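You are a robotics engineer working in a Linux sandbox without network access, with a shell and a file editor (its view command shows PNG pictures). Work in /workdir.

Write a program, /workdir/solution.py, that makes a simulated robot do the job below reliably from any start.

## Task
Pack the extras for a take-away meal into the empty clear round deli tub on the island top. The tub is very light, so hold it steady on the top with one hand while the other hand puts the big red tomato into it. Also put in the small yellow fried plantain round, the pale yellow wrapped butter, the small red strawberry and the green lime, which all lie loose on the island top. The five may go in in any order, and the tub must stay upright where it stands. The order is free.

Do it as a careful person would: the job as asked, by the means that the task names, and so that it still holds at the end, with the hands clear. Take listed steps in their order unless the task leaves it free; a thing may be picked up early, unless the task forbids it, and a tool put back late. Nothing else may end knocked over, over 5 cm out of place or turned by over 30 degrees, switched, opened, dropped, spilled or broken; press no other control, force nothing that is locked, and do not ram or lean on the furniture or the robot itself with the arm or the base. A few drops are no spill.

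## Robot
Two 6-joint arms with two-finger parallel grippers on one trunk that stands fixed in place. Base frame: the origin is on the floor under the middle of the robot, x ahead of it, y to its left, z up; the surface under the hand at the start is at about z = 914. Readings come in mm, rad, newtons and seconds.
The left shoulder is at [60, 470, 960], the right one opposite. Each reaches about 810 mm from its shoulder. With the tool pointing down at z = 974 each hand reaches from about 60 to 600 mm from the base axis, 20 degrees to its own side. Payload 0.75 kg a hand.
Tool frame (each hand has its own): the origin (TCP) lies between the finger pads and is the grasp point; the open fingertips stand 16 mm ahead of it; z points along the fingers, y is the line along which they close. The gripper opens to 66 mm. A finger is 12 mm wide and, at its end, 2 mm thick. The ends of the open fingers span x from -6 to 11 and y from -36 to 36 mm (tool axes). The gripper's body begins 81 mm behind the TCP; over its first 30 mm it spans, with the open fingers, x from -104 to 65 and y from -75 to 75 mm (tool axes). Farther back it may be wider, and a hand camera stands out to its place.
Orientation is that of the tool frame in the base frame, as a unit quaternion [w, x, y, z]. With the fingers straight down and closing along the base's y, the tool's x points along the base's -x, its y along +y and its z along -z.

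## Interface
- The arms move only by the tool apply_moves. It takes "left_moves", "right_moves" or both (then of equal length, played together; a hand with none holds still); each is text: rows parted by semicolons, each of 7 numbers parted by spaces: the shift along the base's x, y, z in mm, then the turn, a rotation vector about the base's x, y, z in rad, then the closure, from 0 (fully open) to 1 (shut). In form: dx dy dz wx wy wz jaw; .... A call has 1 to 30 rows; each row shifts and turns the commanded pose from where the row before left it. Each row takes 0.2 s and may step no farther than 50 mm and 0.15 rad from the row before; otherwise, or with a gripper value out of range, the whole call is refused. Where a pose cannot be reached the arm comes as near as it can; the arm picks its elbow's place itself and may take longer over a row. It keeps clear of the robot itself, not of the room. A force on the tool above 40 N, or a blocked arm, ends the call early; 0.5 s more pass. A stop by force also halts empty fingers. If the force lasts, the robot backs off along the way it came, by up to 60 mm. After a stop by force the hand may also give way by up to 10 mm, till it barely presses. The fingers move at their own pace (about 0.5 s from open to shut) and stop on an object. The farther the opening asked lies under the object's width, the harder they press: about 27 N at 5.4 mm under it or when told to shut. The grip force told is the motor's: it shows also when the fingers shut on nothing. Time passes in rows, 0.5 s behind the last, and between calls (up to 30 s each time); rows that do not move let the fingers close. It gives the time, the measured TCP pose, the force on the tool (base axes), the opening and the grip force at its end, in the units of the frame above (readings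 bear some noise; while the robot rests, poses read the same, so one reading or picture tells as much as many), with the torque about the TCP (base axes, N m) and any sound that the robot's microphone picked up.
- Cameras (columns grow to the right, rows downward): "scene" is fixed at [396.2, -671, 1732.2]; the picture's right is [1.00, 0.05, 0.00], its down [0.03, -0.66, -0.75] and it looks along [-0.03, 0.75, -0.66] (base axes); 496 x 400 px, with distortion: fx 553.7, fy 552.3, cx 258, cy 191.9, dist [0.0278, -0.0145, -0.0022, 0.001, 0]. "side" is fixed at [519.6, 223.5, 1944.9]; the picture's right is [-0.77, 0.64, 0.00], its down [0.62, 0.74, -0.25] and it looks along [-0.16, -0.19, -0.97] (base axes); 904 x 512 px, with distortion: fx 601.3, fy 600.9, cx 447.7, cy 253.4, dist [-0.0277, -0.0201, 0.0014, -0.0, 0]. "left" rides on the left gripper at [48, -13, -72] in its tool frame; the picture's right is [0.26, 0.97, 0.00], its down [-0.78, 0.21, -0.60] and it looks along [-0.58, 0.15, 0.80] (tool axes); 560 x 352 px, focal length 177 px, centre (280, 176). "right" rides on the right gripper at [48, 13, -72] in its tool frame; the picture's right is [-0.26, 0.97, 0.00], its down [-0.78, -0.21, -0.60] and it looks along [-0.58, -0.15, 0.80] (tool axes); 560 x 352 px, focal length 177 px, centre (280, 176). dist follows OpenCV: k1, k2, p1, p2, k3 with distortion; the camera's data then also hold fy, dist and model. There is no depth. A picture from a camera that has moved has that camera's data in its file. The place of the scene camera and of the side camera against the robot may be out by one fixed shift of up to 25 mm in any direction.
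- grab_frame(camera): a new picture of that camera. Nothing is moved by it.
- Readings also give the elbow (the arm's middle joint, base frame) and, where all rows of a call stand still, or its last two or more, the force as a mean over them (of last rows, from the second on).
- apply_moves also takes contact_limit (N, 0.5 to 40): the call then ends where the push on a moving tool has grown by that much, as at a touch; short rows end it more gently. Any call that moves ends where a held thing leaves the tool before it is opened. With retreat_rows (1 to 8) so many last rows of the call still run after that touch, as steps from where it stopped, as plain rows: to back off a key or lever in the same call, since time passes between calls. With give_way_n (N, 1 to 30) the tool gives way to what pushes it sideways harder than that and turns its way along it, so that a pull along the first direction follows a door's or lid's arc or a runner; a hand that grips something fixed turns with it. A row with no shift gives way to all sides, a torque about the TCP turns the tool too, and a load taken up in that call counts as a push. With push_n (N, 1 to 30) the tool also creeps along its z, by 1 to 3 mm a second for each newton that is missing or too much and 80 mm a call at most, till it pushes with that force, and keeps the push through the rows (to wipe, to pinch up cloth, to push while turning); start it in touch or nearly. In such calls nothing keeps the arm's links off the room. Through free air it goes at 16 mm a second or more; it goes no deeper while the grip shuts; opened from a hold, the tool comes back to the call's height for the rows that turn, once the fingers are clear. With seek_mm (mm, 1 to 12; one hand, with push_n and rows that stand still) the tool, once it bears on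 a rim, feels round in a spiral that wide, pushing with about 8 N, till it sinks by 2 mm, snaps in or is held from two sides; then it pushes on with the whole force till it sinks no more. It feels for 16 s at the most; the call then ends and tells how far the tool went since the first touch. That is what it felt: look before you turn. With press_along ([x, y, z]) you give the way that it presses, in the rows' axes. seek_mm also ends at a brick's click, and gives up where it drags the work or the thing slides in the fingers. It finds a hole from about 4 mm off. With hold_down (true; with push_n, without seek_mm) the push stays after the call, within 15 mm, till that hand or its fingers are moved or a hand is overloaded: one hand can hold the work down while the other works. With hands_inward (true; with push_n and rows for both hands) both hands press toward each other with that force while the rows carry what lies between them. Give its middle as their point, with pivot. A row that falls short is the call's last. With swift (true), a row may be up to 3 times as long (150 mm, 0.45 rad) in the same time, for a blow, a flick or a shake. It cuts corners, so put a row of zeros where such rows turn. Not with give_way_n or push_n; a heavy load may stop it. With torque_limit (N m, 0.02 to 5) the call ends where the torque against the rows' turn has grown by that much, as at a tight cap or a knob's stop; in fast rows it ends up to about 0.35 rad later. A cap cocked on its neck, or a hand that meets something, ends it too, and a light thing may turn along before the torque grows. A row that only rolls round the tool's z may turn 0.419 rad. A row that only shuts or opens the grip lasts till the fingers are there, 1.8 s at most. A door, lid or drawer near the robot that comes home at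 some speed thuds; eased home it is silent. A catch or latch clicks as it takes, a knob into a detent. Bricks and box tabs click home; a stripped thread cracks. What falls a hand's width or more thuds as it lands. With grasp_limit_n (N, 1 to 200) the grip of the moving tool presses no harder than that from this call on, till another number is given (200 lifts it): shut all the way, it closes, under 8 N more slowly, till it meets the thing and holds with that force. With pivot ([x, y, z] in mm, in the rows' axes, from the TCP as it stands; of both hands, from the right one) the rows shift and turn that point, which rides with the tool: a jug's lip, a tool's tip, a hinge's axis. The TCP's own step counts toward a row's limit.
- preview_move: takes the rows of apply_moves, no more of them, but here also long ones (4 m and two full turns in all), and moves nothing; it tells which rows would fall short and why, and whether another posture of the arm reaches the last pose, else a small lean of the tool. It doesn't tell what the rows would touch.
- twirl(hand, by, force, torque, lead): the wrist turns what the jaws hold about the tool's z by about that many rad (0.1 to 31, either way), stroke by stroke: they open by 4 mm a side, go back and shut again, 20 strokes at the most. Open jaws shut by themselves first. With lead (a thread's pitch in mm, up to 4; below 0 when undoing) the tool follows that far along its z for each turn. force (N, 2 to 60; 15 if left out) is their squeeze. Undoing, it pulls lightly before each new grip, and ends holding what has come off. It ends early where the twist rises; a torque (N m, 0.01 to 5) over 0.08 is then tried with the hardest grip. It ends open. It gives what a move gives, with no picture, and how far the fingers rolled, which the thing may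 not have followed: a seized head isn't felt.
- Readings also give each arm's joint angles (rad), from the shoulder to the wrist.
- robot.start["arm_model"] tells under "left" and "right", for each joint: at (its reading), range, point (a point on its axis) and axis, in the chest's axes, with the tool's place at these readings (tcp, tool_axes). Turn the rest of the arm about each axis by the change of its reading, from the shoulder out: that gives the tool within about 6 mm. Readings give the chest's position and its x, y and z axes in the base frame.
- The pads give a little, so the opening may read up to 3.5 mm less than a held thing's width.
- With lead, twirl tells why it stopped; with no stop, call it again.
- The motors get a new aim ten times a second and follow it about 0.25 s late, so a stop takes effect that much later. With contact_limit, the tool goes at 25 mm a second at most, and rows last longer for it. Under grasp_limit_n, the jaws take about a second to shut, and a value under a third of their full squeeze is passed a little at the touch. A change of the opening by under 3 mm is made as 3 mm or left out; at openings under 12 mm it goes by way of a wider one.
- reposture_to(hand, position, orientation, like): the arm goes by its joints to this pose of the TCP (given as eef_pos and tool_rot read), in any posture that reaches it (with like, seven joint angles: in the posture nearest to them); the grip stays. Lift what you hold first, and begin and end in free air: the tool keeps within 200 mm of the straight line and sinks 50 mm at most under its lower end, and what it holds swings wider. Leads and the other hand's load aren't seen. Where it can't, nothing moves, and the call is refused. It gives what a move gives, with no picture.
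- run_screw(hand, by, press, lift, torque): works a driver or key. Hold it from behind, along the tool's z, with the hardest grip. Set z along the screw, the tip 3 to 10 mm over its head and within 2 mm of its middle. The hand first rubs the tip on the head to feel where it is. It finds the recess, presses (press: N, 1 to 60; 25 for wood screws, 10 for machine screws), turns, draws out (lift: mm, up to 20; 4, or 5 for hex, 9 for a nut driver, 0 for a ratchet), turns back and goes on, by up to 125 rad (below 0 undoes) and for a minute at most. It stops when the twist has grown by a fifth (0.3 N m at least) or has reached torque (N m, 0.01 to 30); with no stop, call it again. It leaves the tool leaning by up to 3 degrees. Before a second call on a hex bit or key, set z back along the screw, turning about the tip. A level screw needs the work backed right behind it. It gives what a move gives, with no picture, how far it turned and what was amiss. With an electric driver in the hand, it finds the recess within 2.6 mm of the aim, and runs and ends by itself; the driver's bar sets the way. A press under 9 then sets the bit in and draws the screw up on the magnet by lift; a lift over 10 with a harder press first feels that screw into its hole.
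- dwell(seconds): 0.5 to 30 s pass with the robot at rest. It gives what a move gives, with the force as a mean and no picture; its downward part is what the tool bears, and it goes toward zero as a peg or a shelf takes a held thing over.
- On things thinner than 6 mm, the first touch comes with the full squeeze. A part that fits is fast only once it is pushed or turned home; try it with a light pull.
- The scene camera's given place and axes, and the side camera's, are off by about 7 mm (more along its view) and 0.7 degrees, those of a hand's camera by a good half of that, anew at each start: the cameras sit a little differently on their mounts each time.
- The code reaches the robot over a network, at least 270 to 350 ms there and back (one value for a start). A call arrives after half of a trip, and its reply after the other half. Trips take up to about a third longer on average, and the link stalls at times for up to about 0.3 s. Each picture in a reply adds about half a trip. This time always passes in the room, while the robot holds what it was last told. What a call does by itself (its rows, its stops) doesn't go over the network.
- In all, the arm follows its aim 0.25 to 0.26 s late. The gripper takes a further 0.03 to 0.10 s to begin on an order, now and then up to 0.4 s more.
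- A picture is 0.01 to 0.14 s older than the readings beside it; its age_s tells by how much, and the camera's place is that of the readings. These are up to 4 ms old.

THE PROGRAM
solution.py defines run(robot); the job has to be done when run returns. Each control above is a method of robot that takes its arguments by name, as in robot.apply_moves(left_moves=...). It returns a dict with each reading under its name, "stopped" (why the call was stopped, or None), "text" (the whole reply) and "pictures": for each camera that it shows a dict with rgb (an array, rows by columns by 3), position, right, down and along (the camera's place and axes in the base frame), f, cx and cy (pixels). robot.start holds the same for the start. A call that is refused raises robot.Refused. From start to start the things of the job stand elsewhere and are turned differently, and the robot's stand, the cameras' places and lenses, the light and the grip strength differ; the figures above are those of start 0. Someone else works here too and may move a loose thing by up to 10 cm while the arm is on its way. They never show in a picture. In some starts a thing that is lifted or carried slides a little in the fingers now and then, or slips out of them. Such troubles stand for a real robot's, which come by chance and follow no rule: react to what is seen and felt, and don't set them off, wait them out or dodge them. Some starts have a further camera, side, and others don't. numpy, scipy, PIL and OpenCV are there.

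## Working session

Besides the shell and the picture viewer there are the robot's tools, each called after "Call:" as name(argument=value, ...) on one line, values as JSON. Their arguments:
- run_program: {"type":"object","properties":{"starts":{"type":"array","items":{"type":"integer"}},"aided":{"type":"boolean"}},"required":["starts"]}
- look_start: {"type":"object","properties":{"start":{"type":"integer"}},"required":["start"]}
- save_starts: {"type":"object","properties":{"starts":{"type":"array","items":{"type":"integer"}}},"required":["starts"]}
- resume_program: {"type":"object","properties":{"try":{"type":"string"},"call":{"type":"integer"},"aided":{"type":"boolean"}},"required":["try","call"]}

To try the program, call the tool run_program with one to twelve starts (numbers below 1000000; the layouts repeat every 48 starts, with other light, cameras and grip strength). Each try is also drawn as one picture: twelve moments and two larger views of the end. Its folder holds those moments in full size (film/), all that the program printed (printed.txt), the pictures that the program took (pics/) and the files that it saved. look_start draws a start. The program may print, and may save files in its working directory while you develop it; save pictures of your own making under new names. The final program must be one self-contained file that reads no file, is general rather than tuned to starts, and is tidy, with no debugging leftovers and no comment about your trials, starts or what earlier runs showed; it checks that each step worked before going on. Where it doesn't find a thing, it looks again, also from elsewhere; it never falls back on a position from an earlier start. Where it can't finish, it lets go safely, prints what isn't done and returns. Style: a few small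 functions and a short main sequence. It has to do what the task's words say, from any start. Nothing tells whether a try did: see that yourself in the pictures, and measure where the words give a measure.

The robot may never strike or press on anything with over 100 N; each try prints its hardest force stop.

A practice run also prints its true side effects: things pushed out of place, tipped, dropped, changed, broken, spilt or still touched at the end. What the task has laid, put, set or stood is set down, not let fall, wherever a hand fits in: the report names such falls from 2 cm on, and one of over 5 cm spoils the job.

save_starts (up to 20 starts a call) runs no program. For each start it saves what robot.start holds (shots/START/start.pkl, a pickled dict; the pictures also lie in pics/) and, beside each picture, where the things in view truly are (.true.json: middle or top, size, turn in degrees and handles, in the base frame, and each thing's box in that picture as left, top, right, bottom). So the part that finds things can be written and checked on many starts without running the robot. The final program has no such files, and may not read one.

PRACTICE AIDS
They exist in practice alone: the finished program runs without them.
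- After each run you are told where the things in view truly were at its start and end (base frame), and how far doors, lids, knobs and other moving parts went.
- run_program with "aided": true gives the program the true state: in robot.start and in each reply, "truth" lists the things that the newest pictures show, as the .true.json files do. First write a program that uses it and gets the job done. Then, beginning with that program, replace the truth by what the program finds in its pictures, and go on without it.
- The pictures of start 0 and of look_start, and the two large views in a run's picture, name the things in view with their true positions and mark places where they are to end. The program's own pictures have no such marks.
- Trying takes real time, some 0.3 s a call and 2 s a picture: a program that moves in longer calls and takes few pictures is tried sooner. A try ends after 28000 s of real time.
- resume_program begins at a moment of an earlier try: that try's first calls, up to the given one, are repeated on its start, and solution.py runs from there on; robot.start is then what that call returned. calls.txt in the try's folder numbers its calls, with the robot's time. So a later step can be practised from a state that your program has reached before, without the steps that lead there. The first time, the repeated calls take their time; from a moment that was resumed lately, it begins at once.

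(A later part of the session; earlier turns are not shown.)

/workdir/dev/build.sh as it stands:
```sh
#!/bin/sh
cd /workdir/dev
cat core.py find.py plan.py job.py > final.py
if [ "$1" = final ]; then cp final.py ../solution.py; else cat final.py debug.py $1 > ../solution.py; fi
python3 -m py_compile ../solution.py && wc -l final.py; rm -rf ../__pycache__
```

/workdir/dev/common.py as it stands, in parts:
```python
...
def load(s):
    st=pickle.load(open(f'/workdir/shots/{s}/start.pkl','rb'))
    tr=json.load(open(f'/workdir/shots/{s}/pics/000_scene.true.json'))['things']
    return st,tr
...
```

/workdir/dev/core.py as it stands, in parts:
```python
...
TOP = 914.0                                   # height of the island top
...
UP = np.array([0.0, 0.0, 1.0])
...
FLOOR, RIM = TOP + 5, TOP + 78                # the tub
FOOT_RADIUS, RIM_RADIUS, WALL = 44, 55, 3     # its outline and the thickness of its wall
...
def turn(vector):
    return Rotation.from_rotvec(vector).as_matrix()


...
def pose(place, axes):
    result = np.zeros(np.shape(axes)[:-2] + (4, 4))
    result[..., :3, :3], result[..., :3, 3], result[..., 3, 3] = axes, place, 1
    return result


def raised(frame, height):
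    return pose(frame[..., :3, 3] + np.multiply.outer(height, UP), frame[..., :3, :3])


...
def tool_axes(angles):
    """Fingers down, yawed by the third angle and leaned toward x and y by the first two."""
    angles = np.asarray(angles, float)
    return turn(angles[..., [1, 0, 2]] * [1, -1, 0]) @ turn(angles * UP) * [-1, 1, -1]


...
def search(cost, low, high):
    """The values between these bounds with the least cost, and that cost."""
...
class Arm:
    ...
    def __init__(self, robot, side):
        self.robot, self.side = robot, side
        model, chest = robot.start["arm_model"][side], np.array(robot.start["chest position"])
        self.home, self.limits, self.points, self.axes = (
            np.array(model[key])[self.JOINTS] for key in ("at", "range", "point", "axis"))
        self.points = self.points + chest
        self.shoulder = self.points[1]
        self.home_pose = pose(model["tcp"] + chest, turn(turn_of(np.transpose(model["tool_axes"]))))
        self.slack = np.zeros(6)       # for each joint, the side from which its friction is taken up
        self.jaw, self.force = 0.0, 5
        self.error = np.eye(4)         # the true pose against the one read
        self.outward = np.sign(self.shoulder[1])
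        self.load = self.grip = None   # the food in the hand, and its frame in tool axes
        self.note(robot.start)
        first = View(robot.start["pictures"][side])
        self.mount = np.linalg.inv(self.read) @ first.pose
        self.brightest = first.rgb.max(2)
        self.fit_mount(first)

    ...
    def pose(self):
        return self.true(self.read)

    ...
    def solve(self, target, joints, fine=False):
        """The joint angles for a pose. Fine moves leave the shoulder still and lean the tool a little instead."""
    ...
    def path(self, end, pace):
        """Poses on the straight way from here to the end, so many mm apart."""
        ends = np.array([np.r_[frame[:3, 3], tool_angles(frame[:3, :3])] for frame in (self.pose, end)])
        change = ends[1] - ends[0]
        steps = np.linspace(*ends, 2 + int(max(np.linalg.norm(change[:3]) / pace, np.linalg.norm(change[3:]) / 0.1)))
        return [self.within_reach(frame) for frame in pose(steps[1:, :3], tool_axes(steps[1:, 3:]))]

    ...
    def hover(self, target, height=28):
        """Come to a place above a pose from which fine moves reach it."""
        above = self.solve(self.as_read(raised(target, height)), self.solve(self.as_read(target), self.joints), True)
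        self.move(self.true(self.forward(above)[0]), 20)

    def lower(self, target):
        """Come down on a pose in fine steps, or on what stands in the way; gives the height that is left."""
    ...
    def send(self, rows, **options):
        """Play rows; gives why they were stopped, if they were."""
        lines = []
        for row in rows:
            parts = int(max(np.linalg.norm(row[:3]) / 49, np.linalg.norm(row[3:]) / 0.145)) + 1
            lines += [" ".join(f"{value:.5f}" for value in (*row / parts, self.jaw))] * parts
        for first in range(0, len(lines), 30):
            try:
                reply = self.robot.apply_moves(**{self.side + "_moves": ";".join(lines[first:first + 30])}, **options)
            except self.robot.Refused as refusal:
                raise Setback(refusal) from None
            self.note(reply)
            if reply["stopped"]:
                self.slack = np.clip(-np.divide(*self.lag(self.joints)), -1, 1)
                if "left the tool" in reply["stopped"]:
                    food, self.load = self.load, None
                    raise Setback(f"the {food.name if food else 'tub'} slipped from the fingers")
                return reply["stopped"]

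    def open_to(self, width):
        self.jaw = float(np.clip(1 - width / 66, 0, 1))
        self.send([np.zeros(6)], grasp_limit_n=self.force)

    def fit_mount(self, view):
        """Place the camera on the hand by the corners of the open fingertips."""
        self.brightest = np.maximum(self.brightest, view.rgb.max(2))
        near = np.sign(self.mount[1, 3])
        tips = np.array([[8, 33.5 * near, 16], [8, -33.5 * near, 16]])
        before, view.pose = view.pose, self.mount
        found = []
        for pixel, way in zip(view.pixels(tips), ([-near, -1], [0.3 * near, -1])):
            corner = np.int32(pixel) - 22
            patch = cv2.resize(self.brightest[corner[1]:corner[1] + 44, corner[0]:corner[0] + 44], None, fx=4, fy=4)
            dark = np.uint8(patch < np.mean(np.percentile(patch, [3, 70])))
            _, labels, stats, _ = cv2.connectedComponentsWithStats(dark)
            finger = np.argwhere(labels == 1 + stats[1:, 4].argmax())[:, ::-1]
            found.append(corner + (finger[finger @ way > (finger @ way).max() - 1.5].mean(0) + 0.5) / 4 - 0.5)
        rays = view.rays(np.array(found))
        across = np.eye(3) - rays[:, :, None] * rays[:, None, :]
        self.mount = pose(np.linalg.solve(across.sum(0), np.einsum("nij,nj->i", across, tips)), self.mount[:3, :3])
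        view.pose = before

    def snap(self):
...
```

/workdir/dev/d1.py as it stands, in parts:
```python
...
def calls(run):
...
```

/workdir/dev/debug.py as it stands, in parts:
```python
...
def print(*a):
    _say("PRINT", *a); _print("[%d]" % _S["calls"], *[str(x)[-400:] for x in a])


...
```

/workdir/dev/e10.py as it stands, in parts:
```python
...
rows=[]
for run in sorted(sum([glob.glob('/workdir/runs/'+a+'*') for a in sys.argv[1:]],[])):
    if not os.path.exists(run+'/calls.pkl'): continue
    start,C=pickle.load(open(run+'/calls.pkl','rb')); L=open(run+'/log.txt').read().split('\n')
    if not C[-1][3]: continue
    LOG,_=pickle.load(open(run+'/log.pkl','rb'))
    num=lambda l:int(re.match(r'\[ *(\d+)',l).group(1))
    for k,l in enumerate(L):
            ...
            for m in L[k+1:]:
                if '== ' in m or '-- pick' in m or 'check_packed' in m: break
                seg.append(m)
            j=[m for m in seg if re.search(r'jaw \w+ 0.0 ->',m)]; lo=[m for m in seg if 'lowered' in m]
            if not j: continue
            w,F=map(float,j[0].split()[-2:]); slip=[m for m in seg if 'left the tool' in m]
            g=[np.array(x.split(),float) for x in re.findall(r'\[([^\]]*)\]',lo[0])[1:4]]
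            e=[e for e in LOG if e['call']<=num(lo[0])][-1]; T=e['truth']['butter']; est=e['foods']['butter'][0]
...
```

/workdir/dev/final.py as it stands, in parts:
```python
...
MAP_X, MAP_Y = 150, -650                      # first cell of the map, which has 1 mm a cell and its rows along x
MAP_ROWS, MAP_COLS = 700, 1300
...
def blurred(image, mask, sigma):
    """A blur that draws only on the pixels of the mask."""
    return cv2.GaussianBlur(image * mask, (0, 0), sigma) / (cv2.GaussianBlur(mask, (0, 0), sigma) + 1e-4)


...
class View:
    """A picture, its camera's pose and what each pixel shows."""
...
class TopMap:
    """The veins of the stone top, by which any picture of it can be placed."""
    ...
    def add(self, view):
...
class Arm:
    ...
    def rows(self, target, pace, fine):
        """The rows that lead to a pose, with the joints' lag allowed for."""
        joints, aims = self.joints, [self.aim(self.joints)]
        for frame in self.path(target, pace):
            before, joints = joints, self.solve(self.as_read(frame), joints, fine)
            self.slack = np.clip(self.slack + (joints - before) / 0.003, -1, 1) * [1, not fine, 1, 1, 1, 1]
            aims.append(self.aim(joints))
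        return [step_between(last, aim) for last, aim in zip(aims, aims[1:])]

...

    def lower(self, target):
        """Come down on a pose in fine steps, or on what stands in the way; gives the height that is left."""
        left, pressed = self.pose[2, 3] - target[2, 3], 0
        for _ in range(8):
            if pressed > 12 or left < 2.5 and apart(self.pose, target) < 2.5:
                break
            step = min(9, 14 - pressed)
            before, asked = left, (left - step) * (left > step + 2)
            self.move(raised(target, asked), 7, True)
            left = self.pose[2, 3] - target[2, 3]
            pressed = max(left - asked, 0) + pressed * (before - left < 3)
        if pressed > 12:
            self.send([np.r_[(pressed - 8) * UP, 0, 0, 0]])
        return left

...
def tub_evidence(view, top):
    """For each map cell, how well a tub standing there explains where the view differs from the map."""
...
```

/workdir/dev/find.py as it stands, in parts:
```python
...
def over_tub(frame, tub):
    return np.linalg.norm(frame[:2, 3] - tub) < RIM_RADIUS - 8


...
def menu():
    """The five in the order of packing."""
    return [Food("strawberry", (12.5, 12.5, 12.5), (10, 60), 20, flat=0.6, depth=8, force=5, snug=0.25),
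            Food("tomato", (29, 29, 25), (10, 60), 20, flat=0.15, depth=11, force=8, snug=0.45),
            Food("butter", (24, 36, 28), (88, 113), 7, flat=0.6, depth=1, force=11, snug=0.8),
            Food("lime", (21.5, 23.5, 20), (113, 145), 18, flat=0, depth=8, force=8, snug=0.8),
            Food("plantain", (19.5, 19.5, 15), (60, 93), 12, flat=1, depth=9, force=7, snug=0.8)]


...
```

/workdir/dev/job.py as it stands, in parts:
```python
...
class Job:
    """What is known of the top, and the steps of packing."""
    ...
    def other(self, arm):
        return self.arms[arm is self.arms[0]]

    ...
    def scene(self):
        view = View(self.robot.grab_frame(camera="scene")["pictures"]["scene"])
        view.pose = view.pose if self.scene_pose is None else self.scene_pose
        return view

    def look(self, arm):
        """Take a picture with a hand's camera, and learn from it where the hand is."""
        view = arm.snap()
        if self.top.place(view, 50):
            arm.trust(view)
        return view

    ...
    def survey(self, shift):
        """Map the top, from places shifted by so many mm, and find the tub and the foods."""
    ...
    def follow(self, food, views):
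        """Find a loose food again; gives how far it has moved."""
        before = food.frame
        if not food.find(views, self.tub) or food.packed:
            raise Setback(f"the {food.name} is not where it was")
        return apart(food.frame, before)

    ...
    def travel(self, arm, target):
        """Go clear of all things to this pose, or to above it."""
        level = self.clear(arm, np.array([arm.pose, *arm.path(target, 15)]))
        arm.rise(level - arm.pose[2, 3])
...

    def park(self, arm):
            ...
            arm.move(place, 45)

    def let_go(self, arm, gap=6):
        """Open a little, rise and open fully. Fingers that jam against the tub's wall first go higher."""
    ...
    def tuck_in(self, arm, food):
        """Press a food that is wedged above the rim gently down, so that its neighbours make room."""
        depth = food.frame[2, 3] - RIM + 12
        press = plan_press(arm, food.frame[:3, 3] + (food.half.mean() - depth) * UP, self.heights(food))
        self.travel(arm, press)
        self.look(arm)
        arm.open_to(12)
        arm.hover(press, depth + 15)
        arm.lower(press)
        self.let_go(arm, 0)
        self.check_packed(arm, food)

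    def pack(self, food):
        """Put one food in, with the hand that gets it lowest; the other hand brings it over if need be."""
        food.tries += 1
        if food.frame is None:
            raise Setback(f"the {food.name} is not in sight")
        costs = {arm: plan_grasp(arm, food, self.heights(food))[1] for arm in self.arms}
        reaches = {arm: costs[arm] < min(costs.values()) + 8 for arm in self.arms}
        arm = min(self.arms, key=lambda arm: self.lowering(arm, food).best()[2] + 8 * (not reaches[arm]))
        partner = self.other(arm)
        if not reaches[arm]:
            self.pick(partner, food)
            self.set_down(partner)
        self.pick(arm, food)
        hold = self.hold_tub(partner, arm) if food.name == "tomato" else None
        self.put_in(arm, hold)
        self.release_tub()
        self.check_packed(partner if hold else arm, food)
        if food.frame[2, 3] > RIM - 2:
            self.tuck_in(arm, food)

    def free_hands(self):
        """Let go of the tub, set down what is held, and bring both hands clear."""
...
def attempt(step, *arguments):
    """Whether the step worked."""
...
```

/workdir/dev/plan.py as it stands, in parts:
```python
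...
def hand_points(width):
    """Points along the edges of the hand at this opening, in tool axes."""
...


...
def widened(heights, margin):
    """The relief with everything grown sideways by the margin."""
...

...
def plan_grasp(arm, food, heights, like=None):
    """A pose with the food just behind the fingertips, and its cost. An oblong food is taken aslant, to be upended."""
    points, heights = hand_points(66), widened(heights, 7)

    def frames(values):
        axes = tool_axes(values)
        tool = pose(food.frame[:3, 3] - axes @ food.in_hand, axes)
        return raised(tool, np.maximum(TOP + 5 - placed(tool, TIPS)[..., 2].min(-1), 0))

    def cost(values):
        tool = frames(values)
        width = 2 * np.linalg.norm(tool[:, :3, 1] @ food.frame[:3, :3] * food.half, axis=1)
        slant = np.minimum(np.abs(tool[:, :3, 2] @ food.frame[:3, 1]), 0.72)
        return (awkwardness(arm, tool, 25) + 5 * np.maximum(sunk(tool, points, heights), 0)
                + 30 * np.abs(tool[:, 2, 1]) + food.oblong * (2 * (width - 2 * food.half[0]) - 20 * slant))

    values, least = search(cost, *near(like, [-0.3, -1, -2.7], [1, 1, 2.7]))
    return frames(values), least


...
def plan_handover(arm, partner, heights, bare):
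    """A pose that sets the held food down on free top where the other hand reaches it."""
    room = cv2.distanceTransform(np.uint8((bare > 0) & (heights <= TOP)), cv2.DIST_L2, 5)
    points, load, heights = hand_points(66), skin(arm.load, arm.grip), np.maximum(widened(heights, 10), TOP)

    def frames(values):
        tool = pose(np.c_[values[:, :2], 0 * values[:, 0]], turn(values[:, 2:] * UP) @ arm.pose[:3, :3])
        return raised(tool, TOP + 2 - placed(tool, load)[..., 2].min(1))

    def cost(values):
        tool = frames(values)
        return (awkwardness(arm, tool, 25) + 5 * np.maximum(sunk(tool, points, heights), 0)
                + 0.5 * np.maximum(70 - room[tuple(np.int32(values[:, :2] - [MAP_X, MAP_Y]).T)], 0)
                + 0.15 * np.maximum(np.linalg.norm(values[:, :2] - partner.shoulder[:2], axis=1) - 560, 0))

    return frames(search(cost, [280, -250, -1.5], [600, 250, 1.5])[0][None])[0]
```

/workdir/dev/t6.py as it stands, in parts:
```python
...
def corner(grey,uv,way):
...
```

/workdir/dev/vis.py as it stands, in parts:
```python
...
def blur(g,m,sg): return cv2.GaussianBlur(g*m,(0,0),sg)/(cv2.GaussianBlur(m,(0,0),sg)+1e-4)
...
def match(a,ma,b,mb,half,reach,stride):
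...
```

```bash
cd /workdir; cat > solution.py <<'E'
def run(robot):
    for jaw, lim in ((1, 200), (0, 200)):
        r = robot.apply_moves(left_moves=f"0 0 0 0 0 0 {jaw};0 0 0 0 0 0 {jaw}", grasp_limit_n=lim)
        print(jaw, lim, r['left_gripper_width'], r['left_grasp_force'], r['stopped'])
    robot.apply_moves(left_moves="0 0 30 0 0 0 0;0 0 30 0 0 0 0")
E
cd dev; python3 - <<'E'
c=open('core.py').read()
c=c.replace('''        self.mount = np.linalg.inv(self.read) @ first.pose
''','''        self.mount = self.told_mount = np.linalg.inv(self.read) @ first.pose
''')
c=c.replace('''        before, view.pose = view.pose, self.mount
''','''        before, view.pose = view.pose, self.told_mount
''')
c=c.replace('''            corner = np.int32(pixel) - 22
            patch = cv2.resize(self.brightest[corner[1]:corner[1] + 44, corner[0]:corner[0] + 44], None, fx=4, fy=4)
            dark = np.uint8(patch < np.mean(np.percentile(patch, [3, 70])))
''','''            corner = np.int32(pixel) - 30
            patch = cv2.resize(self.brightest[corner[1]:corner[1] + 76, corner[0]:corner[0] + 60], None, fx=4, fy=4)
            dark = np.uint8(patch < np.mean(np.percentile(patch, [2, 85])))
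''')
c=c.replace('''        self.mount = pose(np.linalg.solve(across.sum(0), np.einsum("nij,nj->i", across, tips)), self.mount[:3, :3])
        view.pose = before
''','''        place = np.linalg.lstsq(across.sum(0), np.einsum("nij,nj->i", across, tips), rcond=None)[0]
        if np.linalg.norm(place - self.told_mount[:3, 3]) < 20:
            self.mount = pose(place, self.mount[:3, :3])
        view.pose = before
''')
c=c.replace('''    def open_to(self, width):
''','''    def open_to(self, width):
        if width == 66 and 62.7 < self.width < 65.5:   # the jaws make no step under 3 mm, so they take a run-up
            self.jaw = 0.12
            self.send([np.zeros(6)], grasp_limit_n=20)
''')
open('core.py','w').write(c)
E
cat > m3.py <<'E'
import pickle,sys,glob,numpy as np,cv2
NEW={}; exec(open('core.py').read(),NEW); OLD={}; exec(open('old6/core.py').read(),OLD)
np.set_printoptions(precision=1,suppress=True,linewidth=200)
class R: pass
S={}
for f in glob.glob('../shots/*/start.pkl'): S[int(f.split('/')[2])]=lambda f=f:pickle.load(open(f,'rb'))
for f in glob.glob('../runs/02[0-29]*/calls.pkl')+glob.glob('../runs/028*/calls.pkl'): S[int(f.split('start')[1].split('/')[0])]=lambda f=f:pickle.load(open(f,'rb'))[0]
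D=[]
for s in sorted(S):
    r=R(); r.start=S[s]()
    for side in ('left','right'):
        a=NEW['Arm'](r,side); b=OLD['Arm'](r,side); d=a.mount[:3,3]-a.told_mount[:3,3]; D.append(d)
        if np.linalg.norm(a.mount-b.mount)>1.5 or np.linalg.norm(d)>10 or not d.any(): print(s,side,'new',d,'old',b.mount[:3,3]-a.told_mount[:3,3])
D=np.array(D); print(len(D),D.mean(0),D.std(0),D.min(0),D.max(0))
E
python3 m3.py
```

```text
12 right new [  1.5   0.6 -10. ] old [  1.4   0.7 -10.2]
14 right new [  6.6   1.7 -11.5] old [  6.8   1.7 -12.1]
23 right new [-9.3 -3.  13.5] old [-9.3 -3.  13.4]
25 left new [ 0.8  2.6 12.8] old [ 0.8  2.6 12.8]
35 right new [ 6.3  2.6 -8.7] old [ 6.3  2.6 -8.8]
48 right new [ 7.8  0.3 -8.8] old [ 7.9  0.4 -8.9]
141 right new [-3.3 -2.   0.2] old [-6.7 -1.4  2.4]
142 left new [-5.8  5.3  7.6] old [-5.8  5.4  7.6]
170 right new [5.  4.  5.9] old [  8.6  -4.2 -23.1]
180 right new [-1.  -1.   0.4] old [-2.4 -2.  -3.4]
212 right new [4.6 1.4 3.8] old [-2.6  6.2 -2.8]
168 [0.2 0.  0.2] [3.1 2.4 4. ] [ -9.3  -5.6 -11.5] [ 8.1  6.4 13.5]
```

Call:
resume_program(try="029_start196", call=162)

```text
start 196: the program ran to its end; ended at 299 s after 3 calls; force stops 0; side effects: butter pat broken; picture: runs/031_start196/film.png
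truly, at the start (base frame, mm): empty deli tub middle [454.0, 56.0, 953.0], turned -161.0 degrees; tomato middle [309.0, 83.0, 938.0], turned 108.0 degrees; fried plantain round middle [339.0, -72.0, 928.0], turned 15.0 degrees; wrapped butter middle [297.0, -230.0, 945.0], turned 57.0 degrees; hulled strawberry middle [474.0, -418.0, 927.0], turned 144.0 degrees; lime middle [418.0, -252.0, 933.0], turned -125.0 degrees; kitchen timer start button middle [566.0, 581.0, 948.0], slid to -0.0 (shut 0.0, open 3.0); kitchen timer dial middle [580.0, 618.0, 954.0], turned to 0.0 degrees (shut 0.0, open 270.0); kitchen timer middle [590.0, 610.0, 929.0], turned -90.0 degrees; lunch box drawer middle [423.0, -165.0, 768.0], slid to 0.0 (shut 0.0, open 298.0); kitchen scale tare button middle [594.0, 255.0, 933.0], slid to -0.0 (shut 0.0, open 2.0)
truly, at the end (base frame, mm): empty deli tub middle [457.0, 56.0, 953.0], turned -163.0 degrees; tomato middle [446.0, 60.0, 942.0], turned -159.0 degrees; fried plantain round middle [339.0, -72.0, 928.0], turned 15.0 degrees; wrapped butter middle [365.0, 167.0, 933.0], turned 121.0 degrees; hulled strawberry middle [483.0, 43.0, 931.0], turned 23.0 degrees; lime middle [418.0, -252.0, 933.0], turned -125.0 degrees; kitchen scale tare button middle [594.0, 255.0, 933.0], slid to -0.0 (shut 0.0, open 2.0); kitchen scale middle [680.0, 310.0, 923.0], turned -90.0 degrees; lid middle [548.0, -675.0, 1032.0], turned 180.0 degrees; lid middle [633.0, -593.0, 1113.0], turned -170.0 degrees; yogurt tub middle [548.0, -675.0, 974.0], turned 180.0 degrees; oil bottle middle [633.0, -593.0, 1016.0], turned -170.0 degrees; probe thermometer on button middle [682.0, -448.0, 936.0], slid to -0.0 (shut 0.0, open 3.0)
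truly, parts that move: kitchen timer start button slides from 0 (shut) to 3 (open) mm: -0 at the start, -0 to -0 on the way, -0 at the end; kitchen timer dial turns from 0 (shut) to 270 (open) degrees: 0 at the start, 0 to 0 on the way, 0 at the end; lunch box drawer slides from 0 (shut) to 298 (open) mm: 0 at the start, 0 to 0 on the way, 0 at the end; kitchen scale tare button slides from 0 (shut) to 2 (open) mm: -0 at the start, -0 to -0 on the way, -0 at the end; probe thermometer on button slides from 0 (shut) to 3 (open) mm: -0 at the start, -0 to -0 on the way, -0 at the end
1 200 53.9 26.4 None
0 200 66.0 0.0 None
```

Call:
save_starts(starts=[500,501,502,503,504,505,506,507,508,509,510,511,512,513,514,515,516,517,518,519])

```text
shots/500: start.pkl, pics/000_scene.true.json, pics/000_right.true.json, pics/000_left.true.json, pics/000_side.true.json
shots/501: start.pkl, pics/000_scene.true.json, pics/000_right.true.json, pics/000_left.true.json, pics/000_side.true.json
shots/502: start.pkl, pics/000_scene.true.json, pics/000_right.true.json, pics/000_left.true.json, pics/000_side.true.json
shots/503: start.pkl, pics/000_scene.true.json, pics/000_right.true.json, pics/000_left.true.json, pics/000_side.true.json
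shots/504: start.pkl, pics/000_scene.true.json, pics/000_right.true.json, pics/000_left.true.json, pics/000_side.true.json
shots/505: start.pkl, pics/000_scene.true.json, pics/000_right.true.json, pics/000_left.true.json, pics/000_side.true.json
shots/506: start.pkl, pics/000_scene.true.json, pics/000_right.true.json, pics/000_left.true.json, pics/000_side.true.json
shots/507: start.pkl, pics/000_scene.true.json, pics/000_right.true.json, pics/000_left.true.json, pics/000_side.true.json
shots/508: start.pkl, pics/000_scene.true.json, pics/000_right.true.json, pics/000_left.true.json, pics/000_side.true.json
shots/509: start.pkl, pics/000_scene.true.json, pics/000_right.true.json, pics/000_left.true.json, pics/000_side.true.json
shots/510: start.pkl, pics/000_scene.true.json, pics/000_right.true.json, pics/000_left.true.json, pics/000_side.true.json
shots/511: start.pkl, pics/000_scene.true.json, pics/000_right.true.json, pics/000_left.true.json, pics/000_side.true.json
shots/512: start.pkl, pics/000_scene.true.json, pics/000_right.true.json, pics/000_left.true.json, pics/000_side.true.json
shots/513: start.pkl, pics/000_scene.true.json, pics/000_right.true.json, pics/000_left.true.json, pics/000_side.true.json
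shots/514: start.pkl, pics/000_scene.true.json, pics/000_right.true.json, pics/000_left.true.json, pics/000_side.true.json
shots/515: start.pkl, pics/000_scene.true.json, pics/000_right.true.json, pics/000_left.true.json, pics/000_side.true.json
shots/516: start.pkl, pics/000_scene.true.json, pics/000_right.true.json, pics/000_left.true.json, pics/000_side.true.json
shots/517: start.pkl, pics/000_scene.true.json, pics/000_right.true.json, pics/000_left.true.json, pics/000_side.true.json
shots/518: start.pkl, pics/000_scene.true.json, pics/000_right.true.json, pics/000_left.true.json, pics/000_side.true.json
shots/519: start.pkl, pics/000_scene.true.json, pics/000_right.true.json, pics/000_left.true.json, pics/000_side.true.json
```

```bash
cd /workdir/dev; python3 - <<'E'
c=open('core.py').read()
c=c.replace("grasp_limit_n=20)","grasp_limit_n=15)")
open('core.py','w').write(c)
f=open('find.py').read()
f=f.replace('''    return np.linalg.norm(frame[:2, 3] - tub) < RIM_RADIUS - 8
''','''    return np.linalg.norm(frame[:2, 3] - tub) < RIM_RADIUS - 8 and frame[2, 3] < RIM + 50
''')
open('find.py','w').write(f)
p=open('plan.py').read()
p=p.replace('''    """A pose with the food just behind the fingertips, and its cost. An oblong food is taken aslant, to be upended."""
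    points, heights = hand_points(66), widened(heights, 7)
''','''    """A pose with the food just behind the fingertips, and its cost. An oblong food is taken aslant, to be upended."""
    points, heights = hand_points(66), widened(heights, 7)
    belly = raised(food.frame, -food.oblong * 0.4 * food.half[2] * abs(food.frame[2, 2]))[:3, 3]
''')
p=p.replace("tool = pose(food.frame[:3, 3] - axes @ food.in_hand, axes)","tool = pose(belly - axes @ food.in_hand, axes)")
p=p.replace('''    """A pose that sets the held food down on free top where the other hand reaches it."""
''','''    """A pose that sets the held food down as it lay before, on free top where the other hand reaches it."""
    axes = arm.load.frame[:3, :3] @ arm.grip[:3, :3].T
''')
p=p.replace("turn(values[:, 2:] * UP) @ arm.pose[:3, :3])","turn(values[:, 2:] * UP) @ axes)")
open('plan.py','w').write(p)
f=open('find.py').read()
f=f.replace("flat=0.6, depth=1, force=11","flat=0.6, depth=8, force=11")
open('find.py','w').write(f)
E
cat > sq.py <<'E'

def _plain_run(robot):
    job = Job(robot); job.survey(0)
    x = round(job.tub[1] / 10)
    force = 12 if job.tub[1] > 140 else 16 if job.tub[1] > 80 else 21
    for food in job.foods:
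        arm = min(job.arms, key=lambda arm: plan_grasp(arm, food, job.heights(food))[1])
        food.force = force
        def grip(): 
            job.park(job.other(arm))
            grasp, cost = plan_grasp(arm, food, job.heights(food))
            job.travel(arm, raised(grasp, 60)); job.follow(food, [job.look(arm), job.scene()])
            grasp, _ = plan_grasp(arm, food, job.heights(food), grasp)
            arm.hover(grasp, 35); arm.lower(grasp); arm.force = force; arm.open_to(0)
            r = robot.dwell(seconds=1)
            print(food.name, force, arm.width, r[arm.side + "_grasp_force"])
            job.let_go(arm)
        attempt(grip)
    job.free_hands()
E
./build.sh sq.py
```

```text
1145 final.py
```

Call:
run_program(starts=[192,189,170,212], aided=true)

```text
start 192: the program ran to its end; ended at 173 s after 100 calls; force stops 0; side effects: none; picture: runs/033_start192/film.png
truly, at the start (base frame, mm): empty deli tub middle [529.0, 170.0, 953.0], turned 136.0 degrees; tomato middle [384.0, 342.0, 938.0], turned 67.0 degrees; fried plantain round middle [392.0, 190.0, 928.0], turned -23.0 degrees; wrapped butter middle [456.0, 34.0, 945.0], turned 88.0 degrees; hulled strawberry middle [407.0, -147.0, 927.0], turned -29.0 degrees; lime middle [509.0, -140.0, 933.0], turned -121.0 degrees; lid middle [598.0, -475.0, 1032.0], turned 180.0 degrees; yogurt tub middle [598.0, -475.0, 974.0], turned 180.0 degrees; empty blue sachet middle [510.0, -665.0, 925.0], turned -150.0 degrees; lid middle [683.0, -393.0, 1113.0], turned -170.0 degrees; vacuum flask lid middle [684.0, -558.0, 1071.0], turned 155.0 degrees; folded salmon slice middle [517.0, -771.0, 981.0], turned 85.0 degrees; oil bottle middle [683.0, -393.0, 1016.0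], turned -170.0 degrees; vacuum flask middle [685.0, -555.0, 989.0], turned 155.0 degrees; folded salmon slice middle [441.0, -841.0, 981.0], turned 164.0 degrees; cutlery top drawer middle [472.0, -545.0, 751.0], slid to 0.0 (shut 0.0, open 298.0)
truly, at the end (base frame, mm): empty deli tub middle [529.0, 170.0, 953.0], turned 136.0 degrees; tomato middle [383.0, 343.0, 938.0], turned 67.0 degrees; fried plantain round middle [392.0, 192.0, 928.0], turned -24.0 degrees; wrapped butter middle [456.0, 34.0, 945.0], turned 86.0 degrees; hulled strawberry middle [407.0, -148.0, 927.0], turned -28.0 degrees; lime middle [509.0, -141.0, 933.0], turned -121.0 degrees; lid middle [598.0, -475.0, 1032.0], turned 180.0 degrees; yogurt tub middle [598.0, -475.0, 974.0], turned 180.0 degrees; lid middle [683.0, -393.0, 1113.0], turned -170.0 degrees; kitchen scale tare button middle [644.0, 455.0, 933.0], slid to -0.0 (shut 0.0, open 2.0); oil bottle middle [683.0, -393.0, 1016.0], turned -170.0 degrees; vacuum flask lid middle [684.0, -558.0, 1071.0], turned 155.0 degrees; cutlery top drawer middle [472.0, -545.0, 751.0], slid to 0.0 (shut 0.0, open 298.0); folded salmon slice middle [461.0, -798.0, 979.0], turned 163.0 degrees; vacuum flask middle [685.0, -555.0, 989.0], turned 155.0 degrees
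truly, parts that move: cutlery top drawer slides from 0 (shut) to 298 (open) mm: 0 at the start, 0 to 0 on the way, 0 at the end; lunch box drawer slides from 0 (shut) to 298 (open) mm: 0 at the start, 0 to 0 on the way, 0 at the end; kitchen scale tare button slides from 0 (shut) to 2 (open) mm: -0 at the start, -0 to -0 on the way, -0 at the end; probe thermometer on button slides from 0 (shut) to 3 (open) mm: -0 at the start, -0 to -0 on the way, -0 at the end; linen top drawer slides from 0 (shut) to 298 (open) mm: -0 at the start, -0 to -0 on the way, -0 at the end
[25] strawberry 12 23.9 9.6
[41] tomato 12 53.3 9.6
[58] butter 12 42.0 9.4
[74] lime 12 42.0 9.2
[90] plantain 12 33.7 9.3

start 189: the program ran to its end; ended at 151 s after 96 calls; force stops 0; side effects: butter pat broken; picture: runs/033_start189/film.png
truly, at the start (base frame, mm): empty deli tub middle [509.0, 108.0, 953.0], turned 140.0 degrees; tomato middle [361.0, 246.0, 938.0], turned 178.0 degrees; fried plantain round middle [408.0, -33.0, 928.0], turned -170.0 degrees; wrapped butter middle [491.0, -23.0, 945.0], turned 169.0 degrees; hulled strawberry middle [427.0, -111.0, 927.0], turned -66.0 degrees; lime middle [362.0, -308.0, 933.0], turned 53.0 degrees
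truly, at the end (base frame, mm): empty deli tub middle [509.0, 108.0, 953.0], turned 140.0 degrees; tomato middle [360.0, 248.0, 938.0], turned 178.0 degrees; fried plantain round middle [409.0, -37.0, 928.0], turned -171.0 degrees; wrapped butter middle [492.0, -22.0, 945.0], turned 168.0 degrees; hulled strawberry middle [428.0, -112.0, 927.0], turned -66.0 degrees; lime middle [362.0, -310.0, 933.0], turned 52.0 degrees; lid middle [598.0, -525.0, 1032.0], turned 180.0 degrees; yogurt tub middle [598.0, -525.0, 974.0], turned 180.0 degrees; lid middle [683.0, -443.0, 1113.0], turned -170.0 degrees; kitchen scale tare button middle [644.0, 405.0, 933.0], slid to -0.0 (shut 0.0, open 2.0); oil bottle middle [683.0, -443.0, 1016.0], turned -170.0 degrees; empty blue sachet middle [510.0, -715.0, 925.0], turned -150.0 degrees; vacuum flask lid middle [683.0, -608.0, 1071.0], turned 155.0 degrees
truly, parts that move: lunch box drawer slides from 0 (shut) to 298 (open) mm: 0 at the start, 0 to 0 on the way, 0 at the end; kitchen scale tare button slides from 0 (shut) to 2 (open) mm: -0 at the start, -0 to -0 on the way, -0 at the end; probe thermometer on button slides from 0 (shut) to 3 (open) mm: -0 at the start, -0 to -0 on the way, -0 at the end; linen top drawer slides from 0 (shut) to 298 (open) mm: -0 at the start, -0 to -0 on the way, -0 at the end; cutlery top drawer slides from 0 (shut) to 298 (open) mm: 0 at the start, 0 to 0 on the way, 0 at the end
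[25] strawberry 16 22.4 13.8
[41] tomato 16 53.1 12.9
[57] butter 16 41.4 13.1
[73] lime 16 41.0 14.5
[87] plantain 16 33.8 13.1

start 170: the program ran to its end; ended at 156 s after 95 calls; force stops 0; side effects: berry broken; butter pat broken; plantain round broken; picture: runs/033_start170/film.png
truly, at the start (base frame, mm): empty deli tub middle [484.0, -16.0, 953.0], turned -46.0 degrees; tomato middle [442.0, 211.0, 938.0], turned 12.0 degrees; fried plantain round middle [342.0, -12.0, 928.0], turned 10.0 degrees; wrapped butter middle [305.0, -177.0, 945.0], turned -7.0 degrees; hulled strawberry middle [497.0, -214.0, 927.0], turned -41.0 degrees; lime middle [344.0, -284.0, 933.0], turned -3.0 degrees; kitchen scale tare button middle [594.0, 355.0, 933.0], slid to -0.0 (shut 0.0, open 2.0); kitchen timer dial middle [580.0, 718.0, 954.0], turned to 0.0 degrees (shut 0.0, open 270.0); lunch box drawer middle [423.0, -65.0, 768.0], slid to 0.0 (shut 0.0, open 298.0)
truly, at the end (base frame, mm): empty deli tub middle [484.0, -16.0, 953.0], turned -46.0 degrees; tomato middle [442.0, 210.0, 938.0], turned 12.0 degrees; fried plantain round middle [342.0, -14.0, 928.0], turned 9.0 degrees; wrapped butter middle [305.0, -180.0, 945.0], turned -8.0 degrees; hulled strawberry middle [497.0, -214.0, 927.0], turned -40.0 degrees; lime middle [344.0, -285.0, 933.0], turned -3.0 degrees; lid middle [548.0, -575.0, 1032.0], turned 180.0 degrees; yogurt tub middle [548.0, -575.0, 974.0], turned 180.0 degrees; lid middle [633.0, -493.0, 1113.0], turned -170.0 degrees; kitchen scale tare button middle [594.0, 355.0, 933.0], slid to -0.0 (shut 0.0, open 2.0); oil bottle middle [633.0, -493.0, 1016.0], turned -170.0 degrees; vacuum flask lid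 middle [634.0, -658.0, 1071.0], turned 155.0 degrees; kitchen scale middle [680.0, 410.0, 923.0], turned -90.0 degrees; probe thermometer on button middle [676.0, -347.0, 936.0], slid to -0.0 (shut 0.0, open 3.0); empty blue sachet middle [460.0, -765.0, 925.0], turned -150.0 degrees; vacuum flask middle [635.0, -655.0, 989.0], turned 155.0 degrees
truly, parts that move: kitchen scale tare button slides from 0 (shut) to 2 (open) mm: -0 at the start, -0 to -0 on the way, -0 at the end; kitchen timer dial turns from 0 (shut) to 270 (open) degrees: 0 at the start, 0 to 0 on the way, 0 at the end; lunch box drawer slides from 0 (shut) to 298 (open) mm: 0 at the start, 0 to 0 on the way, 0 at the end; linen top drawer slides from 0 (shut) to 298 (open) mm: -0 at the start, -0 to -0 on the way, -0 at the end; probe thermometer on button slides from 0 (shut) to 3 (open) mm: -0 at the start, -0 to -0 on the way, -0 at the end; cutlery top drawer slides from 0 (shut) to 298 (open) mm: 0 at the start, 0 to 0 on the way, 0 at the end
[25] strawberry 21 20.8 16.6
[42] tomato 21 51.8 16.1
[58] butter 21 41.2 17.0
[72] lime 21 38.4 19.2
[86] plantain 21 30.8 16.6

start 212: the program ran to its end; ended at 167 s after 99 calls; force stops 0; side effects: berry broken; plantain round broken; picture: runs/033_start212/film.png
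truly, at the start (base frame, mm): empty deli tub middle [584.0, 32.0, 953.0], turned -118.0 degrees; tomato middle [387.0, 107.0, 938.0], turned 15.0 degrees; fried plantain round middle [526.0, -81.0, 928.0], turned -164.0 degrees; wrapped butter middle [426.0, -318.0, 945.0], turned 128.0 degrees; hulled strawberry middle [701.0, -197.0, 927.0], turned -132.0 degrees; lime middle [479.0, -208.0, 933.0], turned -21.0 degrees
truly, at the end (base frame, mm): empty deli tub middle [584.0, 32.0, 953.0], turned -118.0 degrees; tomato middle [387.0, 108.0, 938.0], turned 16.0 degrees; fried plantain round middle [525.0, -85.0, 928.0], turned -165.0 degrees; wrapped butter middle [424.0, -319.0, 945.0], turned 124.0 degrees; hulled strawberry middle [701.0, -197.0, 927.0], turned -132.0 degrees; lime middle [479.0, -211.0, 933.0], turned -20.0 degrees; lid middle [648.0, -575.0, 1032.0], turned 180.0 degrees; yogurt tub middle [648.0, -575.0, 974.0], turned 180.0 degrees
truly, parts that move: lunch box drawer slides from 0 (shut) to 298 (open) mm: 0 at the start, 0 to 0 on the way, 0 at the end; kitchen scale tare button slides from 0 (shut) to 2 (open) mm: -0 at the start, -0 to -0 on the way, -0 at the end; probe thermometer on button slides from 0 (shut) to 3 (open) mm: -0 at the start, -0 to -0 on the way, -0 at the end; cutlery top drawer slides from 0 (shut) to 298 (open) mm: 0 at the start, 0 to 0 on the way, 0 at the end
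[28] strawberry 21 21.6 16.9
[44] tomato 21 51.9 16.8
[60] butter 21 42.8 18.7
[75] lime 21 39.3 17.1
[89] plantain 21 30.7 15.6
```

```bash
cd /workdir/dev; cat > e11.py <<'E'
# butter grasps in the butter's true frame, from the hand's read pose corrected by the tub's offset
import pickle,sys,glob,re,os,numpy as np
exec(open('core.py').read())
np.set_printoptions(precision=0,suppress=True,linewidth=220)
rows=[]
for run in sorted(sum([glob.glob('/workdir/runs/'+a+'*') for a in sys.argv[1:]],[])):
    if not os.path.exists(run+'/calls.pkl'): continue
    start,C=pickle.load(open(run+'/calls.pkl','rb')); L=open(run+'/log.txt').read().split('\n')
    if not C[-1][3]: continue
    LOG,_=pickle.load(open(run+'/log.pkl','rb'))
    num=lambda l:int(re.match(r'\[ *(\d+)',l).group(1))
    for k,l in enumerate(L):
        if 'follow butter' in l:
            seg=[]
            for m in L[k+1:]:
                if '== ' in m or 'follow' in m or 'check_packed' in m: break
                seg.append(m)
            j=[m for m in seg if re.search(r'jaw \w+ 0.0 ->',m)]; lo=[m for m in seg if 'lowered' in m]
            if not j: continue
            w,F=map(float,j[0].split()[-2:]); slip=[m for m in seg if 'left the tool' in m]
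            g=[np.array(x.split(),float) for x in re.findall(r'\[([^\]]*)\]',lo[0])[1:4]]
            e=[e for e in LOG if e['call']<=num(lo[0])][-1]; T=e['truth']['butter']; est=e['foods']['butter'][0]
            if T['tilt']>20: continue
            # map bias near the butter from the other loose foods and the tub
            P=[(np.array(e['truth'][f]['centre'][:2]),e['foods'][f][0][:2,3]) for f in ('lime','plantain') if not e['foods'][f][1]]
            W=np.array([1/np.linalg.norm(a-T['centre'][:2])**2 for a,b in P]); bias=W@np.array([b-a for a,b in P])/W.sum()
            tcp=g[0]+[*e['tub'],TOP]+g[2]; ax=tool_axes(np.radians(g[1])); B=turn(UP*np.radians(T['yaw']))
            tip=(tcp+16*ax[:,2]-[*(bias+T['centre'][:2]),TOP])@B; z=ax[:,2]@B; y=ax[:,1]@B
            d=(np.array(C[num(j[0])-1][3]['butter']['centre'])-T['centre'])@B
            rows.append((np.degrees(np.arctan2(z[0],-z[2])),'%-7s w9 %4.1f F%4.1f tip x%3.0f z%3.0f lean%4.0f yawoff%4.0f %s'%(run.split('/')[-1].replace('start',''),w+.25*(F-9),F,tip[0],tip[2],np.degrees(np.arctan2(z[0],-z[2])),np.degrees(np.arctan(y[0]/y[1])),'SLIP' if slip else '')))
for r in sorted(rows): print(r[1])
E
python3 e11.py 033; echo; python3 e11.py 021 022 028 029 | cut -c1-70 | awk 'NR%2==0 || /SLIP/'
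```

```text
033_189 w9 42.1 F11.9 tip x -7 z 11 lean -42 yawoff   5 
033_212 w9 44.9 F17.4 tip x  1 z  9 lean  33 yawoff   8 
033_192 w9 42.1 F 9.4 tip x 12 z 10 lean  43 yawoff   1 
033_170 w9 43.0 F16.3 tip x  7 z 13 lean  45 yawoff   2 

022_39  w9 45.6 F 7.7 tip x-15 z 19 lean -50 yawoff   2 
029_209 w9 45.9 F 8.5 tip x-15 z 20 lean -46 yawoff   6 
028_161 w9 46.0 F 9.9 tip x-18 z 18 lean -45 yawoff   6 
029_189 w9 45.6 F 7.9 tip x-13 z 20 lean -44 yawoff   3 SLIP
028_140 w9 46.2 F 9.0 tip x-14 z 19 lean -44 yawoff   5 
028_147 w9 46.2 F 8.9 tip x-11 z 18 lean -43 yawoff   1 
021_27  w9 43.6 F 8.0 tip x -7 z 15 lean -23 yawoff   3 
028_144 w9 45.9 F 7.6 tip x -4 z 13 lean -20 yawoff   0 
029_192 w9 42.5 F 7.9 tip x -2 z 12 lean -16 yawoff  -7 SLIP
021_10  w9 45.1 F10.0 tip x -4 z 12 lean   0 yawoff   9 
021_16  w9 44.3 F 6.9 tip x  3 z 13 lean   0 yawoff  -1 
021_26  w9 46.6 F10.1 tip x  1 z 13 lean   0 yawoff   3 
022_30  w9 45.3 F10.2 tip x -3 z 13 lean   0 yawoff   3 
022_32  w9 45.5 F 9.3 tip x  1 z 15 lean   0 yawoff  -2 
022_37  w9 40.6 F 7.6 tip x  3 z 11 lean   0 yawoff   6 
021_18  w9 44.6 F 8.9 tip x -3 z 13 lean   1 yawoff   6 
021_19  w9 44.2 F 9.1 tip x  3 z  9 lean  12 yawoff  -1 
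021_24  w9 42.1 F 9.1 tip x  5 z 13 lean  25 yawoff   2 
028_164 w9 42.2 F 7.8 tip x  7 z 12 lean  36 yawoff   1 
029_196 w9 44.4 F 7.3 tip x  9 z 18 lean  40 yawoff   7 
029_200 w9 47.9 F 9.5 tip x  6 z 20 lean  43 yawoff  20 
029_180 w9 40.1 F 9.0 tip x 15 z 20 lean  45 yawoff   7 SLIP
029_194 w9 42.9 F 7.2 tip x 14 z 16 lean  46 yawoff  -1 
029_207 w9 43.7 F 7.3 tip x 11 z 18 lean  49 yawoff   7 
028_159 w9 43.7 F 9.8 tip x  9 z 20 lean  51 yawoff  -0 
029_180 w9 40.2 F 9.3 tip x 18 z 21 lean  61 yawoff  25 SLIP
021_25  w9 41.6 F 8.6 tip x 19 z 24 lean  63 yawoff  -2 
```

```bash
cd /workdir/dev; python3 - <<'E'
c=open('core.py').read()
c=c.replace('''        if width == 66 and 62.7 < self.width < 65.5:   # the jaws make no step under 3 mm, so they take a run-up
            self.jaw = 0.12
            self.send([np.zeros(6)], grasp_limit_n=15)
''','''        for force in (12, 14, 17):
            if width == 66 and 62.9 < self.width < 65.5:   # the jaws make no step under 3 mm, so they take a run-up
                self.jaw = 0.12
                self.send([np.zeros(6)], grasp_limit_n=force)
''')
c=c.replace('''    def lower(self, target):
        """Come down on a pose in fine steps, or on what stands in the way; gives the height that is left."""
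''','''    def lower(self, target, press=12):
        """Come down on a pose, or press by so many mm on what is in the way; gives the height that is left."""
''')
c=c.replace('''            if pressed > 12 or left < 2.5''','''            if pressed > press or left < 2.5''')
c=c.replace("step = min(9, 14 - pressed)","step = min(9, press + 2 - pressed)")
c=c.replace('''        if pressed > 12:
''','''        if pressed > max(press, 8):
''')
c=c.replace("for frame in self.path(target, pace):","for frame in self.path(target, min(pace, 16) if self.load else pace):")
open('core.py','w').write(c)
p=open('plan.py').read()
p=p.replace("-food.oblong * 0.4 * food.half[2]","-food.oblong * 0.2 * food.half[2]")
open('plan.py','w').write(p)
f=open('find.py').read()
f=f.replace("flat=0.6, depth=8, force=11","flat=0.6, depth=3, force=11")
open('find.py','w').write(f)
j=open('job.py').read()
j=j.replace("        arm.lower(press)\n","        arm.lower(press, 8)\n")
j=j.replace("        if food.frame[2, 3] > RIM - 2:","        if food.frame[2, 3] > RIM - 2 and not food.oblong:")
open('job.py','w').write(j)
E
./build.sh; grep -c "the tub is not where" ../runs/02[0-9]*/printed.txt | grep -v ":0"; nproc
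cat > t13m.py <<'E'
# margin of the first tub detection
import os; os.environ['OMP_NUM_THREADS']=os.environ['OPENBLAS_NUM_THREADS']='1'
import pickle,sys,glob,numpy as np,cv2
exec(open('final.py').read()); cv2.setNumThreads(1)
np.set_printoptions(precision=0,suppress=True,linewidth=200)
def view_of(e):
    v=View(dict(f=e['lens'][0,0],fy=e['lens'][1,1],cx=e['lens'][0,2]+.5,cy=e['lens'][1,2]+.5,rgb=cv2.imdecode(e['rgb'],1),position=e['pose'][:3,3],right=e['pose'][:3,0],down=e['pose'][:3,1],along=e['pose'][:3,2])); return v
def one(run):
    LOG,T=pickle.load(open(run+'/log.pkl','rb'))
    if not LOG[0]['truth']: return None
    views=[view_of(e) for e in LOG[:7]]; top=TopMap()
    for v in views: top.add(v)
    ev=sum(tub_evidence(v,top) for v in views); t=np.array(LOG[0]['truth']['deli tub']['centre'][:2])
    x,y=np.ogrid[MAP_X:MAP_X+MAP_ROWS,MAP_Y:MAP_Y+MAP_COLS]; d=np.hypot(x-t[0],y-t[1])
    good=ev[d<25].max(); e2=np.where(d<25,-9,ev); w=np.unravel_index(e2.argmax(),e2.shape)+np.array([MAP_X,MAP_Y])
    b=cv2.blur(np.float32(T[2]),(121,121)); i=np.int32(t-[MAP_X,MAP_Y])
    return good-e2.max(),'%s true %.1f at %s bare %.2f false %.1f at %s bare %.2f'%(run.split('/')[-1],good,t,b[tuple(i)],e2.max(),w,b[tuple(w-[MAP_X,MAP_Y])])
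if __name__=='__main__':
    from multiprocessing import Pool
    R=[r for a in sys.argv[1:] for r in glob.glob('../runs/'+a+'*') if os.path.exists(r+'/log.pkl')]
    out=sorted(o for o in Pool(os.cpu_count()).map(one,R) if o)
    for o in out[:14]: print('%.1f'%o[0],o[1])
    print(len(out),np.percentile([o[0] for o in out],[10,25,50,90]))
E
python3 t13m.py 020 021 022 028 029 033
```

```text
1146 final.py
../runs/023_start95/printed.txt:1
../runs/029_start196/printed.txt:1
2
-0.1 029_start212 true 16.1 at [584.  32.] bare 0.89 false 16.1 at [ 241 -248] bare 0.00
1.5 028_start164 true 13.4 at [584.  32.] bare 1.00 false 11.9 at [ 278 -155] bare 0.03
2.3 033_start212 true 14.7 at [584.  32.] bare 1.00 false 12.4 at [ 249 -259] bare 0.00
4.2 021_start27 true 14.8 at [586. 263.] bare 1.00 false 10.6 at [340   3] bare 0.53
6.6 021_start26 true 21.8 at [484. -16.] bare 1.00 false 15.2 at [447 -27] bare 1.00
6.8 021_start22 true 14.7 at [423. 148.] bare 1.00 false 7.9 at [ 415 -495] bare 0.32
10.7 021_start28 true 21.2 at [530.  64.] bare 1.00 false 10.5 at [ 308 -429] bare 0.70
11.7 020_start7 true 22.7 at [529. -35.] bare 1.00 false 11.0 at [483 -28] bare 1.00
11.9 021_start18 true 22.5 at [472. 101.] bare 1.00 false 10.7 at [ 416 -510] bare 0.75
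12.1 022_start30 true 23.6 at [481.  17.] bare 1.00 false 11.5 at [522  -1] bare 1.00
12.3 020_start13 true 23.7 at [501. -42.] bare 0.98 false 11.4 at [461 -64] bare 0.98
12.8 020_start6 true 21.6 at [518.   3.] bare 1.00 false 8.8 at [466  -6] bare 1.00
12.9 021_start19 true 20.2 at [454. 124.] bare 0.99 false 7.4 at [401 589] bare 0.93
13.5 029_start180 true 22.4 at [539.  98.] bare 1.00 false 8.9 at [ 600 -327] bare 0.95
64 [11. 15. 20. 30.]
```

```bash
cd /workdir/dev; sed -i 's|^    x,y=np.ogrid|    ev=ev*cv2.blur(np.float32(T[2]),(121,121))\n    x,y=np.ogrid|; s|d<25,-9|d<70,-9|' t13m.py; python3 t13m.py 020 021 022 028 029 033 | cut -c1-100 | sed -n '1,8p;15p'; grep -m1 "tub moved" ../runs/028_start164/log.txt ../runs/033_start212/log.txt ../runs/021_start27/log.txt ../runs/021_start22/log.txt | cut -d']' -f4- ; cat > /tmp/c.py <<'E'
exec(open('t13m.py').read().split("def one")[0])
LOG,T=pickle.load(open('../runs/029_start196/log.pkl','rb'))
top=TopMap(); top.total=np.float32(T[0])*np.float32(T[1]); top.weight=np.float32(T[1]); top.known=np.float32(top.weight>0); top.grey=np.float32(T[0]); top.veins=(blurred(top.grey,top.known,1.2)-blurred(top.grey,top.known,6))*top.known
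E=[e for e in LOG if 120<e['call']<=123]; t=np.int32(E[0]['tub']-[MAP_X,MAP_Y]); ims=[]
for e in E:
    v=view_of(e); ev=tub_evidence(v,top)[t[0]-115:t[0]+115,t[1]-115:t[1]+115]
    print(e['tag'],ev[105:125,105:125].max(),ev.max(),np.array(np.unravel_index(ev.argmax(),ev.shape))-115)
    ims.append(cv2.resize(v.rgb,(480,320))); ims.append(cv2.resize(np.dstack([np.uint8(np.clip(ev*40,0,255))]*3),(320,320)))
cv2.imwrite('/tmp/m1.png',np.hstack(ims)[...,::-1])
E
python3 /tmp/c.py
```

```text
2.6 028_start164 true 13.4 at [584.  32.] bare 1.00 false 10.7 at [615 184] bare 1.00
6.6 033_start212 true 14.6 at [584.  32.] bare 1.00 false 8.0 at [488 162] bare 0.84
7.7 021_start22 true 14.7 at [423. 148.] bare 1.00 false 7.0 at [546 222] bare 1.00
8.1 021_start27 true 14.8 at [586. 263.] bare 1.00 false 6.8 at [ 595 -321] bare 0.97
8.4 029_start212 true 14.5 at [584.  32.] bare 0.89 false 6.1 at [477   7] bare 1.00
12.4 021_start28 true 21.2 at [530.  64.] bare 1.00 false 8.8 at [ 565 -135] bare 1.00
12.9 021_start18 true 22.5 at [472. 101.] bare 1.00 false 9.7 at [ 595 -246] bare 0.98
13.0 021_start19 true 20.1 at [454. 124.] bare 0.99 false 7.1 at [405 584] bare 0.97
64 [13. 17. 22. 32.]
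) ['5.6/6.6', '-0.4/7.5', '2.6/3.6', '0.0/5.3', '0.7/7.6', '4.9/5.0', '0.0/6.3']
) ['5.6/6.0', '-0.5/7.3', '3.5/3.6', '0.0/6.0', '1.2/6.1', '4.9/5.8', '0.0/5.5']
) ['7.3/8.2', '-0.3/5.5', '3.5/6.0', '2.2/6.8', '-0.0/6.2', '2.2/5.8', '0.0/6.5']
) ['7.1/7.5', '2.2/4.5', '1.3/2.8', '0.2/2.7', '-0.0/3.2', '2.4/3.3', '1.4/3.1']
right 1.6495079 3.7940419 [ 38 -74]
scene 3.2026052 3.984981 [  89 -103]
```

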